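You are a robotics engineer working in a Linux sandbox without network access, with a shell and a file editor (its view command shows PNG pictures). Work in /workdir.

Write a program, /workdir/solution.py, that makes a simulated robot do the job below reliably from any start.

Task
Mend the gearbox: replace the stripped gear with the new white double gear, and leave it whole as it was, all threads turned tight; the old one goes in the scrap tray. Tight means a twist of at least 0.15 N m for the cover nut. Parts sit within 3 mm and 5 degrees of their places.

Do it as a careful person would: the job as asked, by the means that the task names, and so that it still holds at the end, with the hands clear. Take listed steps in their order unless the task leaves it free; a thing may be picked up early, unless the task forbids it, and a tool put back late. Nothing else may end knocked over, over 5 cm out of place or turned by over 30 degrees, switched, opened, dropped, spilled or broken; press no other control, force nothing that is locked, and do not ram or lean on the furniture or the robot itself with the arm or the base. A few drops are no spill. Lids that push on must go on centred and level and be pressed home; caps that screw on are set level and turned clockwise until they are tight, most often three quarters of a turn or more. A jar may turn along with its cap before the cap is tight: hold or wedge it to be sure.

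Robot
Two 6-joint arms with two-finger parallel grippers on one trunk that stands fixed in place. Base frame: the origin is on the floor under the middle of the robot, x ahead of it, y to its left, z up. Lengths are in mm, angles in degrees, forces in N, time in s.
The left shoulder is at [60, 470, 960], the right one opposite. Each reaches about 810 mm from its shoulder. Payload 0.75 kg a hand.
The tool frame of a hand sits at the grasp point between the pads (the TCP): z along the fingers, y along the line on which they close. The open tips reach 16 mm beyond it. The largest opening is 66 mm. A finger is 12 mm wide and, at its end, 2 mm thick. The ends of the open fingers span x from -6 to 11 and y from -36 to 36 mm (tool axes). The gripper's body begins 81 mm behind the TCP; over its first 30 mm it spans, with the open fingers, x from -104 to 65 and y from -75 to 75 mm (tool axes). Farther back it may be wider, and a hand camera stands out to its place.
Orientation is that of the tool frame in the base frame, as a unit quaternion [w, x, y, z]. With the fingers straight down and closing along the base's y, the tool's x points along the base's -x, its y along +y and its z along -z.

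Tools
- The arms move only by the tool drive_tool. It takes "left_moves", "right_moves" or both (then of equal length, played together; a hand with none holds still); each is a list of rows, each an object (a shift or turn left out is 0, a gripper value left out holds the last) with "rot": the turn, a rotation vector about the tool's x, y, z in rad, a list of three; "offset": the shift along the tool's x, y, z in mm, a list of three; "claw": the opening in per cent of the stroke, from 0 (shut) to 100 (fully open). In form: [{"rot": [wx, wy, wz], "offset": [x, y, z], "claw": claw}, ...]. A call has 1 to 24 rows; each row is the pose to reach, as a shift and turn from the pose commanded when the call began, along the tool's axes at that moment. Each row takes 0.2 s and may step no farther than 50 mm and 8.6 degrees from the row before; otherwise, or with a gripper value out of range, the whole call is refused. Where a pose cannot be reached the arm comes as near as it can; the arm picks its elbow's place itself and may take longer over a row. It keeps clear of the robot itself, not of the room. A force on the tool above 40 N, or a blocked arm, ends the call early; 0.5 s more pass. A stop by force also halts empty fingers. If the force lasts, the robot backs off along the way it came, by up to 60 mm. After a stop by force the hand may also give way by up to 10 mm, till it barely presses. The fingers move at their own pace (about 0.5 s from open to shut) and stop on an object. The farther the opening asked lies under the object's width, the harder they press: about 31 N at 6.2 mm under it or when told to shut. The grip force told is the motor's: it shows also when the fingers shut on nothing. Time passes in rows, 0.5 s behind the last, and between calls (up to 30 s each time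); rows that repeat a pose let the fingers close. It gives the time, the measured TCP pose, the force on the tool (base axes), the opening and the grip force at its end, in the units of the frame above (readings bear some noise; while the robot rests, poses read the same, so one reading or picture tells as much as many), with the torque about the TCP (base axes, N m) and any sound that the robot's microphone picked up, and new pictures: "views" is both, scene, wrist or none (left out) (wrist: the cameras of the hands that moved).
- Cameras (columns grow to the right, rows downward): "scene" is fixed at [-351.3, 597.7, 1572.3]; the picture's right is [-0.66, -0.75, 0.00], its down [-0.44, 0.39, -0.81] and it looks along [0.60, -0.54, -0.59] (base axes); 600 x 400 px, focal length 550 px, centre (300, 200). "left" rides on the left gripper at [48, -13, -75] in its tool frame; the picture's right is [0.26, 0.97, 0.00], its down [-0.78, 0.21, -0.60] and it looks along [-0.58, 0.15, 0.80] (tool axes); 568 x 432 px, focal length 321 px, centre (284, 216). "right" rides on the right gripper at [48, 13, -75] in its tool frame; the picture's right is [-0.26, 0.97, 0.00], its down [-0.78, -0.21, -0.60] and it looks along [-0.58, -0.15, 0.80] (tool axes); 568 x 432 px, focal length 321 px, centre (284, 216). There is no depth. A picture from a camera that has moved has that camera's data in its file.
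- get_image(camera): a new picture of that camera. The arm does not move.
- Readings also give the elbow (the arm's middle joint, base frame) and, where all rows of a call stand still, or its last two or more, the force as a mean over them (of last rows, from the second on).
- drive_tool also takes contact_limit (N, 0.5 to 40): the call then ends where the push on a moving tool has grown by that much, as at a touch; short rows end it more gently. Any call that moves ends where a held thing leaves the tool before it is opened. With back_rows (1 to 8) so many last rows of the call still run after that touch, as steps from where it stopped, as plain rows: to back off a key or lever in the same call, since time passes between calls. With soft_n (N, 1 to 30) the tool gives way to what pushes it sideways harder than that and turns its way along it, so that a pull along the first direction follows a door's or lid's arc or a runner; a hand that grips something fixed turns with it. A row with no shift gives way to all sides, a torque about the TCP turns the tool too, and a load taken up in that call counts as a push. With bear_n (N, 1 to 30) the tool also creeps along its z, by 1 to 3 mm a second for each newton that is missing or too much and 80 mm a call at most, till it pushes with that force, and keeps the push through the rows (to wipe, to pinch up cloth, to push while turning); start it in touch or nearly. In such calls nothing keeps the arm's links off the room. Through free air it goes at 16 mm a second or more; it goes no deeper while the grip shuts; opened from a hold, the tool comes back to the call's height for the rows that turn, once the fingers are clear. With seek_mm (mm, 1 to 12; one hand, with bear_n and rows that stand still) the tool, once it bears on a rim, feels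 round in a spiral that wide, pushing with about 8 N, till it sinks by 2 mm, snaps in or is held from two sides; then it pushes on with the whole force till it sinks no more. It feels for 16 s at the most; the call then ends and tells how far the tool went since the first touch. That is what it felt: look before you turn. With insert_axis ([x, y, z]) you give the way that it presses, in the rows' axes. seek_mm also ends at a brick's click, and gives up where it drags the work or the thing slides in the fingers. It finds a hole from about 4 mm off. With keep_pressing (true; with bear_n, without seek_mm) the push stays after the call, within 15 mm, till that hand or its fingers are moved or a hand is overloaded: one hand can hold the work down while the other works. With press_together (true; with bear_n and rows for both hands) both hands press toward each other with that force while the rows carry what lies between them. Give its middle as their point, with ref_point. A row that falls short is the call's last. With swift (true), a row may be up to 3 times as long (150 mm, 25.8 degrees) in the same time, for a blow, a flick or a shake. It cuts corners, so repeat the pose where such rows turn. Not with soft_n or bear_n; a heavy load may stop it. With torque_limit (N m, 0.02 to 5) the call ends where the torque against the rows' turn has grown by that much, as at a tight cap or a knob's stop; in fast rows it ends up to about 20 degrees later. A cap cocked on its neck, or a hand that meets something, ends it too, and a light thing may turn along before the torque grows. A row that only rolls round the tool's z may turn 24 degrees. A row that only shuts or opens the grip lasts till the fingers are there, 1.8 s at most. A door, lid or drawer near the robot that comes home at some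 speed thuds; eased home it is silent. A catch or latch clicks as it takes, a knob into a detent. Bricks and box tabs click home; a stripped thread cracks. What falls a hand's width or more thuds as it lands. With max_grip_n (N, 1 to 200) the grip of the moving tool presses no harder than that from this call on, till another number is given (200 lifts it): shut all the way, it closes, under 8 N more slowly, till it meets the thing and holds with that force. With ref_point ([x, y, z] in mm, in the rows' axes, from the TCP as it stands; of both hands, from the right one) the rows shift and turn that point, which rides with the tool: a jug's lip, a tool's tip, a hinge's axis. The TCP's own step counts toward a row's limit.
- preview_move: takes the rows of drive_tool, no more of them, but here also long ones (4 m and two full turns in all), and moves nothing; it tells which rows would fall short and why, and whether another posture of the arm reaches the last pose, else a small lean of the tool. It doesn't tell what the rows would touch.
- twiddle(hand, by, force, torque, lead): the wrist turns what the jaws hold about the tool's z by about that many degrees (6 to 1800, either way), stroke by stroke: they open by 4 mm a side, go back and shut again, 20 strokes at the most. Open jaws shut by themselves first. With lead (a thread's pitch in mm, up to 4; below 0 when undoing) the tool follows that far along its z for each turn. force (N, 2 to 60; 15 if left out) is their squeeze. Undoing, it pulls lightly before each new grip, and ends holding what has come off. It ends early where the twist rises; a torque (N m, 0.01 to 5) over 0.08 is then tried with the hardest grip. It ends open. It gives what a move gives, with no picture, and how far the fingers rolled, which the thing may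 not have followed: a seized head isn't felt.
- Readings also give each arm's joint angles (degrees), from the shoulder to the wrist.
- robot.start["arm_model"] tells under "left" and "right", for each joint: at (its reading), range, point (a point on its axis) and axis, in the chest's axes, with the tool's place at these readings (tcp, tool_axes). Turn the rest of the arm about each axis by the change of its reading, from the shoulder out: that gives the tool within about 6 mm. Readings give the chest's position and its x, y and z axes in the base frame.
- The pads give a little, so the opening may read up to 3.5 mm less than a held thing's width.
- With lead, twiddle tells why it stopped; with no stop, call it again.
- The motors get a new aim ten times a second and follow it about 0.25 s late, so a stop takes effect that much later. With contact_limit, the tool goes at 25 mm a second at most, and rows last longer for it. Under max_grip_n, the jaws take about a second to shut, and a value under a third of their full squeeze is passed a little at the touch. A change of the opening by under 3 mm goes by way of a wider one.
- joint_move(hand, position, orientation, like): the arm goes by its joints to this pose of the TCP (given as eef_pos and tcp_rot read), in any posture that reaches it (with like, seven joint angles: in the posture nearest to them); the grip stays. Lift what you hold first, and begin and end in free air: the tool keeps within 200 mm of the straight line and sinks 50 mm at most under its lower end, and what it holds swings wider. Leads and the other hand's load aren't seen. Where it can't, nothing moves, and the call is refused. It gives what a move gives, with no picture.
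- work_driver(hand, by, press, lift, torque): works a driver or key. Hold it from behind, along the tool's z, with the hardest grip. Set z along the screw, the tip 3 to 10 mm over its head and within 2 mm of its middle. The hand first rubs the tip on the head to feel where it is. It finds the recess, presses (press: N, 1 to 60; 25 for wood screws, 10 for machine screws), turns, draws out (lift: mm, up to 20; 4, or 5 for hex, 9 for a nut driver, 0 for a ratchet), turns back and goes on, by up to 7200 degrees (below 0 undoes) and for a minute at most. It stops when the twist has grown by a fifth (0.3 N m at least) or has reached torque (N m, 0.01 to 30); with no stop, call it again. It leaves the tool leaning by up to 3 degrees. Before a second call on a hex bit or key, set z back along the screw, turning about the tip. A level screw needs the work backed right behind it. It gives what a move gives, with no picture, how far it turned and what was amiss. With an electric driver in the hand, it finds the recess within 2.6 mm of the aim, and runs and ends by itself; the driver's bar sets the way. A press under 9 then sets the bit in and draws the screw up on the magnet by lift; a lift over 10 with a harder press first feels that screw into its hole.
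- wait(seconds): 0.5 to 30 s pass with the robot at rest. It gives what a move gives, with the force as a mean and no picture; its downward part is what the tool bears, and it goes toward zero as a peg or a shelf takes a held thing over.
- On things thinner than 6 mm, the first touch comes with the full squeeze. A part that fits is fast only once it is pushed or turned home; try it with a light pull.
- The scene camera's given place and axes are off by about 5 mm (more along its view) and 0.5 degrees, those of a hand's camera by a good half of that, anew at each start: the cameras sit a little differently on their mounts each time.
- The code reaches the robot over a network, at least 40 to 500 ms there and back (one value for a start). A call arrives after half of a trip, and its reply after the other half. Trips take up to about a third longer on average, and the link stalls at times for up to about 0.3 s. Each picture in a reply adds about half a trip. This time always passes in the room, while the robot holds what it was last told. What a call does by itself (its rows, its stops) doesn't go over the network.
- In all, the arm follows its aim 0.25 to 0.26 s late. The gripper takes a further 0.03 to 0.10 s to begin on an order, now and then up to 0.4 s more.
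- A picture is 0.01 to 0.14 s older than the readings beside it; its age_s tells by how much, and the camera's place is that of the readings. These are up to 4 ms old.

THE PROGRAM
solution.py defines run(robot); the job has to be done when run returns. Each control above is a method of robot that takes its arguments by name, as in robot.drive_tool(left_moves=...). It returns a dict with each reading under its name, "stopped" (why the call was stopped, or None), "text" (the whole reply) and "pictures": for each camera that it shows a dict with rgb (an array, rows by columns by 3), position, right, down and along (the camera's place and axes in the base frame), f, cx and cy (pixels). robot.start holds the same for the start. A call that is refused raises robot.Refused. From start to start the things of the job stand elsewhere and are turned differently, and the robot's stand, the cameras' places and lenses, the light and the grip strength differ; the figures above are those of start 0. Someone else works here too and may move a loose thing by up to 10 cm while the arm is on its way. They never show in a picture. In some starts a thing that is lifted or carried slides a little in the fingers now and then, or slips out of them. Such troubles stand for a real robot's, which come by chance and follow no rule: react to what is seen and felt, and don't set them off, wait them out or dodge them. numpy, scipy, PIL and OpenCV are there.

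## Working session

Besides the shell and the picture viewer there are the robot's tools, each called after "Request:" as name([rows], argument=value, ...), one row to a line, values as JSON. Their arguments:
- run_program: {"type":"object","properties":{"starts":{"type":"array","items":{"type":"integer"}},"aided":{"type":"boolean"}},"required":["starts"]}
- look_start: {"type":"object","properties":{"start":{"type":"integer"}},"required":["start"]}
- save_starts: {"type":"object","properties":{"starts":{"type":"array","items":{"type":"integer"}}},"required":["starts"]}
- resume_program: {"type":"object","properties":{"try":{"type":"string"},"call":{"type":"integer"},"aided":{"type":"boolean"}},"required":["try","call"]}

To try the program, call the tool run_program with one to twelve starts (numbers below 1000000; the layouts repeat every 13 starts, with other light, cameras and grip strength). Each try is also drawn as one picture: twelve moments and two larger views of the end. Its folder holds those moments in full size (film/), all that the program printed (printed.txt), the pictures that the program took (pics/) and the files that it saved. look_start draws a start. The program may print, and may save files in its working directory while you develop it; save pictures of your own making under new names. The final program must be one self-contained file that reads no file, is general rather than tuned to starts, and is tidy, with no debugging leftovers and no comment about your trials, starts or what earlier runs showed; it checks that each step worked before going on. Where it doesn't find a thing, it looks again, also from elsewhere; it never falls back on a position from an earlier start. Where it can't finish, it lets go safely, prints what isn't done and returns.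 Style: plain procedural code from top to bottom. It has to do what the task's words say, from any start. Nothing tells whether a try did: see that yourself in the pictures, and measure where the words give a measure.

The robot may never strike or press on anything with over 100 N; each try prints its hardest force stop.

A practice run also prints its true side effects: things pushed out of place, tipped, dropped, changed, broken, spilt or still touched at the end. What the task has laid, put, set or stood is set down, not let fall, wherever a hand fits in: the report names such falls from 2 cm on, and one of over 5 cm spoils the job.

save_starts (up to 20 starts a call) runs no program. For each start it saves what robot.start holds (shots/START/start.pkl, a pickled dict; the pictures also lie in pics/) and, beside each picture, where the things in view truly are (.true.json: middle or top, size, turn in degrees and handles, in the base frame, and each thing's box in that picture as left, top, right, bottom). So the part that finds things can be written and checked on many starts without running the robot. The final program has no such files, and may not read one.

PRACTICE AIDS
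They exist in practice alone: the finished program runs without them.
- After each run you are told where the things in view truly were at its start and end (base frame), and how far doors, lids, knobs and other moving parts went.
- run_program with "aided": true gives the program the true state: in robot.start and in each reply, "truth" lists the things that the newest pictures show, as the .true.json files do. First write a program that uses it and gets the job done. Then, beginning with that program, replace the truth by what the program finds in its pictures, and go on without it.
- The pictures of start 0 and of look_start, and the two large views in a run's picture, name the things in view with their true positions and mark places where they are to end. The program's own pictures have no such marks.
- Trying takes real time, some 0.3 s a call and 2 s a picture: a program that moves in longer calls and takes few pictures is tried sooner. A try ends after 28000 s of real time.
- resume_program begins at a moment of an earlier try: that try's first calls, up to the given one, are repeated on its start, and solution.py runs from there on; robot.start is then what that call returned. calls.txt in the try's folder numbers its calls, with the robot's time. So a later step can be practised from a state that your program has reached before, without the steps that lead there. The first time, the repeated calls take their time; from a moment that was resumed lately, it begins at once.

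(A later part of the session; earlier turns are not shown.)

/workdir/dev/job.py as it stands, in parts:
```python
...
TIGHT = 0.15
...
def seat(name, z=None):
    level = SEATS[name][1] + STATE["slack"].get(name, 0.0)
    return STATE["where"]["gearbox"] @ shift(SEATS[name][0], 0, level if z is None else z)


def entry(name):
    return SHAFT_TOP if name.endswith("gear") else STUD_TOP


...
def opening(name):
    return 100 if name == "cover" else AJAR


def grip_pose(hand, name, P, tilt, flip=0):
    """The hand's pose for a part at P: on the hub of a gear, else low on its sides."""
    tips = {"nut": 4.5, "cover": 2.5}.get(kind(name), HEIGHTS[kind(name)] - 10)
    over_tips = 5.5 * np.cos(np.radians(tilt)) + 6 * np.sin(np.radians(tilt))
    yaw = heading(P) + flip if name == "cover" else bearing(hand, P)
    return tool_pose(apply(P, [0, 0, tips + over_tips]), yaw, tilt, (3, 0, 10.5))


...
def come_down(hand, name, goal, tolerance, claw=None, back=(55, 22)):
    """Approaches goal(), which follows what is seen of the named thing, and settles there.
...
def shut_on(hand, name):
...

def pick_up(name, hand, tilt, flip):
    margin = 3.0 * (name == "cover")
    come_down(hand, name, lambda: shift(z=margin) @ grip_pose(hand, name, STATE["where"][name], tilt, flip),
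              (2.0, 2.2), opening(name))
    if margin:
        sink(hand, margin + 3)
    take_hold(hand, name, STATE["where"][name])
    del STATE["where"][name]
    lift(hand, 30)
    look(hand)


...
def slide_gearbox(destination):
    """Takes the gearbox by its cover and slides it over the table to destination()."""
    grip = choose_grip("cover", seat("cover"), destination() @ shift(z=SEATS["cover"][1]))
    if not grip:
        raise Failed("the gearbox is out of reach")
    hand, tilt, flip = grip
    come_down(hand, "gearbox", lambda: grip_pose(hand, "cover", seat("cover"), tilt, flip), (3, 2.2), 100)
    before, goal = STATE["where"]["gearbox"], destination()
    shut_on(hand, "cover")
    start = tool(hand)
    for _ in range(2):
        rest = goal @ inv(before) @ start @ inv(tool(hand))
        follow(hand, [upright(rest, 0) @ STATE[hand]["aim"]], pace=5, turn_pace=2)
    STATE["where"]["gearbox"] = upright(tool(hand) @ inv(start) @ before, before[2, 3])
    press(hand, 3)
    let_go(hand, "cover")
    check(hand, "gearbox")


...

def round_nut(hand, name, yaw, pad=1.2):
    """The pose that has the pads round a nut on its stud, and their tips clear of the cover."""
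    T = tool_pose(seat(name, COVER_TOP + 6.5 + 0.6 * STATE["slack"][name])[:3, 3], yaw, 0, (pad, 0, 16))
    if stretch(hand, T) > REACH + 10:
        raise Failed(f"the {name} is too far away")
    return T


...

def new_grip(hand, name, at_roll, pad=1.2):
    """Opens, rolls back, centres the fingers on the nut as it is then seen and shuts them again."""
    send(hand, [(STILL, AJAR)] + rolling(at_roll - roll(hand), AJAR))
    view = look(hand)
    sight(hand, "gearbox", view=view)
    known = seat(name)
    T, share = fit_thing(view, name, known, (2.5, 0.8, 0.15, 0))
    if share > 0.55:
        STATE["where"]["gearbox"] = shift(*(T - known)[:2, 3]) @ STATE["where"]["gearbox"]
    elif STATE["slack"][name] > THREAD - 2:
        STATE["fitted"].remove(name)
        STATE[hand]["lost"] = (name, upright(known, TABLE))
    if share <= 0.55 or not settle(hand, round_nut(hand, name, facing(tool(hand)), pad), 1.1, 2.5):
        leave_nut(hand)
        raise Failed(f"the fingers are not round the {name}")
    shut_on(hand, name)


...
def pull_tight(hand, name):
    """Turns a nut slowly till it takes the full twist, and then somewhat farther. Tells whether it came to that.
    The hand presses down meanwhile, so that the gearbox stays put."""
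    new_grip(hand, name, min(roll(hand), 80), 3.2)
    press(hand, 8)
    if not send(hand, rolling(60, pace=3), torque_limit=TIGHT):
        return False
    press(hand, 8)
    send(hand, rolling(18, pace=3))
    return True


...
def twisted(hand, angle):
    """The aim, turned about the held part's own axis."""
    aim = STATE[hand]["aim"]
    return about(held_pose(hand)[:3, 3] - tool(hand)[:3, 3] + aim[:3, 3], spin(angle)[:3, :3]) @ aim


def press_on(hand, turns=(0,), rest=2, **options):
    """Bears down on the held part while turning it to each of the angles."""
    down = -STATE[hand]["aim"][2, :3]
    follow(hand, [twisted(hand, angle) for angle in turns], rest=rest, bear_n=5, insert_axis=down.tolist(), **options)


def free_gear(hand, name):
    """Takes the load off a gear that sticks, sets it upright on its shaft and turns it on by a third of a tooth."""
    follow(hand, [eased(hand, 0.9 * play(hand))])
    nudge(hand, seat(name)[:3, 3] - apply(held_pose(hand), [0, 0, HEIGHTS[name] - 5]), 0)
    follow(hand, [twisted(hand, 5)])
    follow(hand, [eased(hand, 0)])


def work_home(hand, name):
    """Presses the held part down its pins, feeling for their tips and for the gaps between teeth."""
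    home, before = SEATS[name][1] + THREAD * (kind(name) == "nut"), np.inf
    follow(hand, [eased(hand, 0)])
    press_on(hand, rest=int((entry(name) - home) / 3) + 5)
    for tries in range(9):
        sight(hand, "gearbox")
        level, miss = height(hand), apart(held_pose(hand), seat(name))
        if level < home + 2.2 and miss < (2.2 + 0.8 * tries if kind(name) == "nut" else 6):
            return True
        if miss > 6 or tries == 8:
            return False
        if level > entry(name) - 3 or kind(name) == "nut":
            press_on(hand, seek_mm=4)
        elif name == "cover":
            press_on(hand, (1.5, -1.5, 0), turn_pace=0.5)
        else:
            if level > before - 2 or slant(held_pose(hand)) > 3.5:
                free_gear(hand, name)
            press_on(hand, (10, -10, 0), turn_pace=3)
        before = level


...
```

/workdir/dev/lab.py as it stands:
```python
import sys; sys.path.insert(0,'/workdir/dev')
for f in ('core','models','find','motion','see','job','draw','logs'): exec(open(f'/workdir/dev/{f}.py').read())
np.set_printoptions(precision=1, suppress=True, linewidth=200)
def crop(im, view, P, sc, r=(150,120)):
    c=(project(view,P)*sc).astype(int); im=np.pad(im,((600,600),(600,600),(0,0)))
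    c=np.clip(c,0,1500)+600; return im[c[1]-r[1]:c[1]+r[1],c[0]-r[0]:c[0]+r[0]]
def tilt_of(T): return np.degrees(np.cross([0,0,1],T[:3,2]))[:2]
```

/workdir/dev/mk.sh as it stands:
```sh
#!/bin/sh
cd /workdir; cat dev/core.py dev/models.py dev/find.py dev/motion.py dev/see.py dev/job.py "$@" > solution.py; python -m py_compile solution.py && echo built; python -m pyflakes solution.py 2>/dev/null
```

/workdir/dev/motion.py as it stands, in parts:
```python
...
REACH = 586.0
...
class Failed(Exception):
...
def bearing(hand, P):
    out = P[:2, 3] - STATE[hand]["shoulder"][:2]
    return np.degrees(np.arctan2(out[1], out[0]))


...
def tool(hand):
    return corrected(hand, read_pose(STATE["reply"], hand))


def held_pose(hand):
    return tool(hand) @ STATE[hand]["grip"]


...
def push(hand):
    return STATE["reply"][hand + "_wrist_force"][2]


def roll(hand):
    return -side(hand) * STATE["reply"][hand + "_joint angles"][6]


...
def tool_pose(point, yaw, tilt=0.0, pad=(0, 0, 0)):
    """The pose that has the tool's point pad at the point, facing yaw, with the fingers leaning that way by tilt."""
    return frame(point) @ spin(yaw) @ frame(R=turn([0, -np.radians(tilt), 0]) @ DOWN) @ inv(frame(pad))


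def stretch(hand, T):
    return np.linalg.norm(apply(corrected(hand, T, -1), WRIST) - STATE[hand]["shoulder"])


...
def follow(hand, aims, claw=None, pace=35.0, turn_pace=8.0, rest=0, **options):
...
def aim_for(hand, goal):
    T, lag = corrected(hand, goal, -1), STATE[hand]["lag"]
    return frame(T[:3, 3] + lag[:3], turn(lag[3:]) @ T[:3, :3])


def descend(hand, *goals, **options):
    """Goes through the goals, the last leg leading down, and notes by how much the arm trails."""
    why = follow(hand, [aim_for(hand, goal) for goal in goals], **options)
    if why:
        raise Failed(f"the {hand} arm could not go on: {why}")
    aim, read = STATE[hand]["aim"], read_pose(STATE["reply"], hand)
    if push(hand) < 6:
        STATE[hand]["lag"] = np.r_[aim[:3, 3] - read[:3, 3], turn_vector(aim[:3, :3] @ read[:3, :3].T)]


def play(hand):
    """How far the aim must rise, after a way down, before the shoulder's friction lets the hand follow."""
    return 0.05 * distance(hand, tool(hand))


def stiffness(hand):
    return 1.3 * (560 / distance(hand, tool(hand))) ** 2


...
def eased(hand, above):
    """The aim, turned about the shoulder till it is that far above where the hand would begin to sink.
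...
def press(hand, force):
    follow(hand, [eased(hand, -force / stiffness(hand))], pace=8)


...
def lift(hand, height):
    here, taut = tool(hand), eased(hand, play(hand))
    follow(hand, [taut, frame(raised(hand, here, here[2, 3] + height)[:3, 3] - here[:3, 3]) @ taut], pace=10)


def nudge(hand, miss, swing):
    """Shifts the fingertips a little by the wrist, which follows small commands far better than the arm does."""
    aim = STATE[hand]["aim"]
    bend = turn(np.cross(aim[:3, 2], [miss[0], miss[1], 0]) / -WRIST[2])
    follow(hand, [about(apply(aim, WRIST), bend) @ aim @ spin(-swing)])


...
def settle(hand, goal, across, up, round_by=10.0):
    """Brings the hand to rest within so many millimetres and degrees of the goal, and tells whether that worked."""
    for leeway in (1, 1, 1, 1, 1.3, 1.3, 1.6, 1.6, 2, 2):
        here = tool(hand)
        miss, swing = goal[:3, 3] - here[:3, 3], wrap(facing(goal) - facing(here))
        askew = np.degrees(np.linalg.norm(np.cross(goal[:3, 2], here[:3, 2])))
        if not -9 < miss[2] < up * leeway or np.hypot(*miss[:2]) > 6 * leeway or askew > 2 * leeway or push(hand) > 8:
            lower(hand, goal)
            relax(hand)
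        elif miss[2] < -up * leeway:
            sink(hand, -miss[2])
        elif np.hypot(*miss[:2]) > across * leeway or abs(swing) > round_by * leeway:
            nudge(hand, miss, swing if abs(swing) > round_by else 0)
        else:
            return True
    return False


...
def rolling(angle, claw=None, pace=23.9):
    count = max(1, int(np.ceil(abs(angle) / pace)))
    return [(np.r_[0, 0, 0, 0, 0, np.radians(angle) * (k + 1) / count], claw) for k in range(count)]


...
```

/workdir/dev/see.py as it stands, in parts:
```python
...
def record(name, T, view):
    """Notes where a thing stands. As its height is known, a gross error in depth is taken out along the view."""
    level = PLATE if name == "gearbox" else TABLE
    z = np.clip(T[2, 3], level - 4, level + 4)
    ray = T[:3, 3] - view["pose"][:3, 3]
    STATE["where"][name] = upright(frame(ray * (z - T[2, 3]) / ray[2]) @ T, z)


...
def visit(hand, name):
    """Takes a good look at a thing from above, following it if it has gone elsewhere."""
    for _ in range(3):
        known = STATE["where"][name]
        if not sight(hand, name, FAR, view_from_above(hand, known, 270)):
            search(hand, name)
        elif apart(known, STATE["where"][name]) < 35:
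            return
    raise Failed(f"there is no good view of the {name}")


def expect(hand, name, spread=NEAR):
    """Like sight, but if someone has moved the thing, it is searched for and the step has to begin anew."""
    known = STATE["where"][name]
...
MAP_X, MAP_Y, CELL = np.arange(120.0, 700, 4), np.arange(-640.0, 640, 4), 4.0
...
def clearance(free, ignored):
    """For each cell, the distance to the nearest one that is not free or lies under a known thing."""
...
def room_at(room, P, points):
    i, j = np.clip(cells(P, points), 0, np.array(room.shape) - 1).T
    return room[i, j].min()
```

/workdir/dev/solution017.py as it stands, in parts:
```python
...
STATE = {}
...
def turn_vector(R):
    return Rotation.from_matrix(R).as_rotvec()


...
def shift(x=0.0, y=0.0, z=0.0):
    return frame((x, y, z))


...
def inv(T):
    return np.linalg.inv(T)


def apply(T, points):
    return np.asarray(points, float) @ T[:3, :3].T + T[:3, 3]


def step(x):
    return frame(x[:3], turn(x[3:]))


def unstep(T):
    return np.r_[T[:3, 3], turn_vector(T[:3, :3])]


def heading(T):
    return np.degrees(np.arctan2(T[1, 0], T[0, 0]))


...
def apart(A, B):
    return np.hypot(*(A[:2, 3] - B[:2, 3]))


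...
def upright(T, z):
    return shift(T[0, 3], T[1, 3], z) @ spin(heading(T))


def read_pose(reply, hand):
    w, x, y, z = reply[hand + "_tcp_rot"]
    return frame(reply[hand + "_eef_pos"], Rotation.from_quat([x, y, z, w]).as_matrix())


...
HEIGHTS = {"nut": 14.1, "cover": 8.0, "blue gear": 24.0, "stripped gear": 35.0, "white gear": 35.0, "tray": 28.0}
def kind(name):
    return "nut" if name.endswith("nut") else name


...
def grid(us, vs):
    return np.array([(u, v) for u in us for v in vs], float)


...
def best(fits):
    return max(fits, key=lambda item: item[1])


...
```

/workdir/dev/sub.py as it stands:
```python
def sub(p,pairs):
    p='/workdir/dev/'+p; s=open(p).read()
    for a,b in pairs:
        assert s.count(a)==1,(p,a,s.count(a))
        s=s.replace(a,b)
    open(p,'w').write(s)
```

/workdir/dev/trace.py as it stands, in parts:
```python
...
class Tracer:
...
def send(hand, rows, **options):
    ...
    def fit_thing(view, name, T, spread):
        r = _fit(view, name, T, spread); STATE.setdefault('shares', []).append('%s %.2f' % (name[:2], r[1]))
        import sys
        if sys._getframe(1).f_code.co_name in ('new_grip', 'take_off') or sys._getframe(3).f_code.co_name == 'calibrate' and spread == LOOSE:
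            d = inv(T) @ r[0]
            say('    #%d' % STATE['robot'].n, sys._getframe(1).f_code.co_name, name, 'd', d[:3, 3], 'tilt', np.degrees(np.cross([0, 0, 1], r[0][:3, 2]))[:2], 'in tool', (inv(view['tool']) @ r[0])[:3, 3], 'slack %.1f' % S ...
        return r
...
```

```bash
cd /workdir/dev; cat > /tmp/e1.py <<'EOF'
import sys; sys.path.insert(0,'/workdir/dev')
from sub import sub
sub('motion.py',[
('''def roll(hand):''','''def twist(hand):
    return STATE["reply"][hand + "_torque"][2]


def roll(hand):'''),
('''    aim, read = STATE[hand]["aim"], read_pose(STATE["reply"], hand)
    if push(hand) < 6:
        STATE[hand]["lag"] = np.r_[aim[:3, 3] - read[:3, 3], turn_vector(aim[:3, :3] @ read[:3, :3].T)]
''','''    arm, read, too_low = STATE[hand], read_pose(STATE["reply"], hand), goals[-1][2, 3] - tool(hand)[2, 3]
    if push(hand) < 6:
        arm["lag"] = np.r_[arm["aim"][:3, 3] - read[:3, 3], turn_vector(arm["aim"][:3, :3] @ read[:3, :3].T)]
    elif too_low > 0:
        arm["lag"] = arm["lag"] + [0, 0, too_low + (push(hand) - 3) / stiffness(hand), 0, 0, 0]
'''),
('''        if not -9 < miss[2] < up * leeway''','''        if miss[2] < -6 and push(hand) > 12:
            lift(hand, 30)
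            raise Failed(f"something is in the way of the {hand} hand")
        if not -9 < miss[2] < up * leeway'''),
])
sub('see.py',[('level - 4, level + 4','level - 6, level + 6')])
sub('job.py',[
('''def grip_pose(hand, name, P, tilt, flip=0):
    """The hand's pose for a part at P: on the hub of a gear, else low on its sides."""
    tips = {"nut": 4.5, "cover": 2.5}.get(kind(name), HEIGHTS[kind(name)] - 10)
    over_tips = 5.5 * np.cos(np.radians(tilt)) + 6 * np.sin(np.radians(tilt))
    yaw = heading(P) + flip if name == "cover" else bearing(hand, P)
    return tool_pose(apply(P, [0, 0, tips + over_tips]), yaw, tilt, (3, 0, 10.5))
''','''def grip_pose(hand, name, P, tilt, flip=0, aside=0):
    """The hand's pose for a part at P: on the hub of a gear, else low on its sides.
    aside shifts the grip along the cover (mm), or turns it round any other part (degrees)."""
    tips = {"nut": 4.5, "cover": 2.5}.get(kind(name), HEIGHTS[kind(name)] - 10)
    z = tips + 5.5 * np.cos(np.radians(tilt)) + 6 * np.sin(np.radians(tilt))
    x, yaw = (aside, heading(P) + flip) if name == "cover" else (0, bearing(hand, P) + aside)
    return tool_pose(apply(P, [x, 0, z]), yaw, tilt, (3, 0, 10.5))
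'''),
('''def pick_up(name, hand, tilt, flip):
    margin = 3.0 * (name == "cover")
    come_down(hand, name, lambda: shift(z=margin) @ grip_pose(hand, name, STATE["where"][name], tilt, flip),
''','''def finger_room(hand, name, T):
    """How far the open fingers of a hand at T stay from the things beside the named part."""
    room = clearance(np.ones((len(MAP_X), len(MAP_Y)), np.uint8), name)
    spans = 0.33 * opening(name) + np.array([4, 12])
    return room_at(room, upright(T @ shift(z=12), 0), grid((0,), (*spans, *-spans))) * (stretch(hand, T) <= REACH)


def pick_up(name, hand, tilt, flip):
    def grip(aside):
        return grip_pose(hand, name, STATE["where"][name], tilt, flip, aside)

    margin = 3.0 * (name == "cover")
    choices = (0, -20, 20, -40, 40) if name == "cover" else (0, -30, 30, -60, 60, -90, 90)
    roomiest = max(choices, key=lambda aside: min(12, finger_room(hand, name, grip(aside))))
    come_down(hand, name, lambda: shift(z=margin) @ grip(roomiest),
'''),
('''    before, goal = STATE["where"]["gearbox"], destination()
    shut_on(hand, "cover")
    start = tool(hand)
    for _ in range(2):
        rest = goal @ inv(before) @ start @ inv(tool(hand))
        follow(hand, [upright(rest, 0) @ STATE[hand]["aim"]], pace=5, turn_pace=2)
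    STATE["where"]["gearbox"] = upright(tool(hand) @ inv(start) @ before, before[2, 3])
    press(hand, 3)
''','''    box, goal = STATE["where"]["gearbox"], destination()
    shut_on(hand, "cover")
    in_hand = inv(upright(tool(hand), 0)) @ box
    for share in (1, 0.7, 0.7):
        rest = share * unstep(inv(box) @ upright(goal, box[2, 3]))
        follow(hand, [box @ step(rest) @ inv(box) @ STATE[hand]["aim"]], pace=5, turn_pace=2)
        box = STATE["where"]["gearbox"] = upright(tool(hand), 0) @ in_hand
        if apart(box, goal) < 6:
            break
    follow(hand, [aim_for(hand, shift(z=-2) @ tool(hand))])
'''),
('def round_nut(hand, name, yaw, pad=1.2):','def round_nut(hand, name, yaw, pad=0.2):'),
('def new_grip(hand, name, at_roll, pad=1.2):','def new_grip(hand, name, at_roll, pad=0.2):'),
('''    T, share = fit_thing(view, name, known, (2.5, 0.8, 0.15, 0))
''','''    T, share = best(fit_thing(view, name, known, (doubt, 0.8, 0.15, 0)) for doubt in (2.5, 6))
'''),
('''    new_grip(hand, name, min(roll(hand), 80), 3.2)
    press(hand, 8)
    if not send(hand, rolling(60, pace=3), torque_limit=TIGHT):
        return False
    press(hand, 8)
    send(hand, rolling(18, pace=3))
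    return True
''','''    for _ in range(3):
        new_grip(hand, name, min(roll(hand), 80), 3.2)
        press(hand, 8)
        if not send(hand, rolling(60, pace=3), torque_limit=TIGHT):
            return False
        press(hand, 8)
        send(hand, rolling(18, pace=3))
        if twist(hand) > TIGHT + 0.1:
            break
    return True
'''),
('''def free_gear(hand, name):
    """Takes the load off a gear that sticks, sets it upright on its shaft and turns it on by a third of a tooth."""
    follow(hand, [eased(hand, 0.9 * play(hand))])
    nudge(hand, seat(name)[:3, 3] - apply(held_pose(hand), [0, 0, HEIGHTS[name] - 5]), 0)
    follow(hand, [twisted(hand, 5)])
    follow(hand, [eased(hand, 0)])
''','''def centre_again(hand, name, point, angle=0):
    """Takes the load off a part that sticks, brings that point of the tool over its pin and turns it on a little."""
    follow(hand, [eased(hand, 0.9 * play(hand))])
    nudge(hand, seat(name)[:3, 3] - apply(tool(hand), point), 0)
    follow(hand, [twisted(hand, angle)])
    follow(hand, [eased(hand, 0)])
'''),
('''    follow(hand, [eased(hand, 0)])
    press_on(hand, rest=''','''    pinch = apply(STATE[hand]["grip"], [0, 0, HEIGHTS[kind(name)] - 5])
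    follow(hand, [eased(hand, 0)])
    press_on(hand, rest='''),
('''        if level > entry(name) - 3 or kind(name) == "nut":
            press_on(hand, seek_mm=4)
''','''        if level > entry(name) - 3 or kind(name) == "nut":
            if miss > 2:
                centre_again(hand, name, STATE[hand]["grip"][:3, 3])
            press_on(hand, **({"rest": 6} if miss > 2 else {"seek_mm": 4}))
'''),
('''                free_gear(hand, name)
''','''                centre_again(hand, name, pinch, 5)
'''),
])
EOF
python /tmp/e1.py && ./mk.sh dev/trace.py && cd /workdir && timeout 500 python dev/mock.py 0 0 13 2>&1 | tail -15 | cut -c1-200
```

```text
built
```

```bash
cd /workdir/dev; cat > /tmp/e2.py <<'EOF'
import sys; sys.path.insert(0,'/workdir/dev')
from sub import sub
sub('job.py',[('''            press_on(hand, **({"rest": 6} if miss > 2 else {"seek_mm": 4}))
''','''            press_on(hand, seek_mm=4)
''')])
EOF
python /tmp/e2.py && ./mk.sh dev/trace.py; cat mock.py | head -70 | cut -c1-220
```

```text
built
"""kinematic stand-in: exercises the control flow of solution code without pictures"""
import sys, json, traceback
exec(open('/workdir/dev/lab.py').read())
rng=np.random.default_rng(0)
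class Refused(Exception): pass
class Fake:
    Refused=Refused
    def __init__(s,seed,trouble=0,box=None):
        s.start=pickle.load(open(f'/workdir/shots/{seed}/start.pkl','rb')); tr={}
        for k in range(seed%13,33,13):
            for c in ('scene','left','right'):
                tr.update({x['name']:x for x in json.load(open(f'/workdir/shots/{k}/pics/000_{c}.true.json'))['things'] if 'centre' in x})
        P=lambda n,z:shift(*tr[n]['centre'][:2],z)@spin(tr[n]['yaw'])
        s.W={'gearbox':P('gearbox frame',PLATE),'white gear':P('white double gear',TABLE),'tray':P('scrap tray',TABLE)}
        s.box0=s.W['gearbox'].copy()
        s.on={'left nut','right nut','cover','blue gear','stripped gear'}; s.up={'left nut':0,'right nut':0}
        s.T={h:read_pose(s.start,h) for h in HANDS}; s.C={h:s.T[h].copy() for h in HANDS}; s.w={h:66. for h in HANDS}; s.held={h:None for h in HANDS}
        s.roll={h:s.start[h+'_joint angles'][6]*(1 if h=='right' else -1) for h in HANDS}; s.t=0; s.tq=0; s.trouble=trouble; s.n=0; s.pics=0; s.events=[]; s.tilts={}
    def pose(s,n):
        for h in HANDS:
            if s.held[h] and s.held[h][0]==n and n not in s.on: return s.T[h]@s.held[h][1]
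        if n in s.on: return s.W['gearbox']@shift(SEATS[n][0],0,SEATS[n][1]+s.up.get(n,0))
        return s.W[n]
    def reply(s,stopped=None,text=''):
        if stopped or text: s.C[s.h]=s.T[s.h].copy()
        r={'stopped':stopped,'text':text,'time_s':s.t}
        for h in HANDS:
            x,y,z,w=Rotation.from_matrix(s.T[h][:3,:3]).as_quat()
            r.update({h+'_eef_pos':s.T[h][:3,3].tolist(),h+'_tcp_rot':[w,x,y,z],h+'_width':s.w[h],h+'_joint angles':[0]*6+[s.roll[h]*(1 if h=='right' else -1)],h+'_torque':[0,0,s.tq],h+'_wrist_force':[0,0,0],h+'_grasp_fo
        return r
    def get_image(s,camera):
        s.pics+=1; p=dict(s.start['pictures'][camera])
        if camera!='scene':
            C=s.T[camera]@STATE[camera]['told mount']; p.update(position=C[:3,3],right=C[:3,0],down=C[:3,1],along=C[:3,2],rgb=np.zeros((432,568,3)))
        return {'pictures':{camera:p}}
    def floor(s,n,P):
        B=s.W['gearbox']
        if n in SEATS and apart(P,B@shift(SEATS[n][0]))<4: return PLATE+SEATS[n][1]+(6 if 'nut' in n else 0),True
        return (TABLE+4 if apart(P,s.W['tray'])<25 else TABLE),False
    def drive_tool(s,**kw):
        h='left' if 'left_moves' in kw else 'right'; rows=kw[h+'_moves']; A=s.C[h].copy(); s.h=h; prev=np.zeros(6); s.t+=.7+.2*len(rows); s.n+=1
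        assert 1<=len(rows)<=24,len(rows)
        if s.trouble and rng.random()<s.trouble and A[2,3]>870:
            n=rng.choice([k for k in s.W if k=='gearbox' or (k not in s.on and not any(x and x[0]==k for x in s.held.values()) and k!='stripped gear')]); d=rng.normal(size=2); d*=rng.uniform(30,100)/np.hypot(*d)
            if s.W[n][0,3]+d[0]>300: s.W[n]=shift(*d)@s.W[n]; s.events.append('moved '+n); s.box0=s.W[n].copy() if n=='gearbox' else s.box0
        for r in rows:
            x=np.r_[r['offset'],r['rot']]; d=unstep(inv(step(prev))@step(x)); only=np.abs(d[:5]).max()<1e-6; prev=x
            assert np.linalg.norm(d[:3])<=50 and np.degrees(np.linalg.norm(d[3:]))<=(24 if only else 8.6),d
            C=A@step(x); old=s.T[h]
            r0=distance(h,C); pl=.05*r0; dz=np.clip(old[2,3]-C[2,3],7-pl,7); T=about(STATE[h]['shoulder'],turn(apply(spin(bearing(h,C)),[0,1,0])*-dz/r0))@C
            if 'bear_n' in kw: T=old
            if stretch(h,C)>604: return s.reply(None,'out of reach')
            if stretch(h,T)>604: return s.reply(None,'out of reach')
            wr=lambda T:frame(apply(T,[0,0,-200]))
            s.roll[h]+=wrap(bearing(h,wr(T))-facing(T)-bearing(h,wr(old))+facing(old)); assert abs(s.roll[h])<175,s.roll
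            s.T[h]=T; s.C[h]=C
            if 'claw' in r:
                if r['claw']==0 and not s.held[h]:
                    s.w[h]=0
                    for n in list(s.on)+[k for k in s.W if k in SEATS and k not in s.on]:
                        P=s.pose(n); c=apply(inv(P),apply(T,[2,0,10.5]))
                        if (abs(c[0])<60 and abs(c[1])<9 if n=='cover' else np.hypot(*c[:2])<7) and 0<HEIGHTS[kind(n)]+2-c[2]<16 and not(n!='cover' and 'gear' in n and 'cover' in s.on and n in s.on):
                            s.held[h]=(n,inv(T)@P); s.w[h]={'nut':20,'cover':43}.get(kind(n),17); s.tilts[n]=(h[0],int(round(np.degrees(np.arccos(min(1,-T[2,2]))))))
                elif r['claw']>0:
                    if s.held[h] and s.held[h][0] not in s.on:
                        n=s.held[h][0]; P=s.pose(n); z,seated=s.floor(n,P); assert P[2,3]-z<8,('let fall',n,P[2,3]-z)
                        if seated: s.on.add(n); s.W.pop(n,None)
                        else: s.W[n]=upright(P,z)
                    s.held[h]=None; s.w[h]=r['claw']*.66; s.tq=0
            if s.held[h]:
```

```bash
cd /workdir; tail -22 dev/mock.py | cut -c1-200; time timeout 400 python -u dev/mock.py 0 7 8 2>&1 | tail -8 | cut -c1-200
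```

```text
        return s.reply('sank' if 'seek_mm' in kw else None)
def visible(view,P):
    q=project(view,P[:3,3]); return 0<q[0]<view['free'].shape[1] and 0<q[1]<view['free'].shape[0]
def fit_thing(view,name,T,spread):
    P=F.pose(name); ok=apart(P,T)<3*spread[0]+3
    if ok and kind(name) not in('gearbox','cover','tray'): P=P@spin(heading(T)-heading(P))
    return (P,.8) if ok else (T,.2)
def locate(view,name,centre,within,least=.6,tilt=0):
    P=F.pose(name); return (1.5,P) if visible(view,P) and np.abs(P[:2,3]-centre[:2]).max()<within else None
_bw=bare_wood
def bare_wood():
    b=np.zeros((len(MAP_X),len(MAP_Y)),np.uint8); b[(MAP_X>250)&(MAP_X<F.box0[0,3]+70)]=1; return b
_print=print
if __name__=='__main__':
    trouble=float(sys.argv[1]); 
    for seed in range(int(sys.argv[2]),int(sys.argv[3])):
        rng=np.random.default_rng(seed); STATE.clear(); F=Fake(seed%33,trouble); msgs=[]
        print=lambda *a:msgs.append(' '.join(map(str,a)))
        try: run(F)
        except Exception: msgs.append(traceback.format_exc()[-330:])
        good=F.on=={'left nut','right nut','cover','blue gear','white gear'} and max(F.up.values())<-.08 and apart(F.W['stripped gear'],F.W['tray'])<20
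        _print(seed,'OK' if good else 'BAD','t=%d calls=%d pics=%d'%(F.t,F.n,F.pics),'box moved %.0f %.0f'%(apart(F.box0,F.W['gearbox']),wrap(heading(F.box0)-heading(F.W['gearbox']))),' '.join('%s:%s%
7 OK t=653 calls=337 pics=136 box moved 0 -0 strip:l44 [] []
real	0m3.891s
user	0m3.782s
sys	0m0.426s
```

```bash
cd /workdir; time timeout 100 python -u dev/mock.py 0 0 13 2>&1 | cut -c1-200
```

```text
0 OK t=653 calls=330 pics=132 box moved 14 0 cover:l1 blue :l4 white:r18 [] []
1 OK t=643 calls=320 pics=128 box moved 0 0 cover:l1 [] []
2 OK t=641 calls=320 pics=128 box moved 0 0 cover:l1 blue :l6 white:r18 [] []
3 OK t=656 calls=330 pics=132 box moved 11 -0 cover:r1 strip:l12 [] []
4 BAD t=207 calls=98 pics=39 box moved 0 0  [] ['Once more: there is no room on the table for the cover', 'Once more: there is no room on the table for the cover', 'Once more: there is no room on the 
5 OK t=647 calls=320 pics=128 box moved 0 0 cover:l1 white:r8 [] []
6 OK t=644 calls=320 pics=128 box moved 0 0 cover:l1 white:r6 [] []
7 OK t=653 calls=337 pics=136 box moved 0 -0 strip:l44 [] []
8 OK t=629 calls=318 pics=128 box moved 0 0 cover:r1 strip:l12 [] []
9 OK t=623 calls=316 pics=128 box moved 0 0 cover:l1 white:r22 [] []
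10 OK t=647 calls=322 pics=128 box moved 0 0 cover:l8 blue :r2 strip:l6 white:r6 [] []
11 OK t=674 calls=341 pics=136 box moved 0 -0 strip:l24 white:r12 [] []
12 OK t=729 calls=382 pics=152 box moved 0 0 white:r14 [] []
real	0m38.256s
user	0m35.981s
sys	0m4.097s
```

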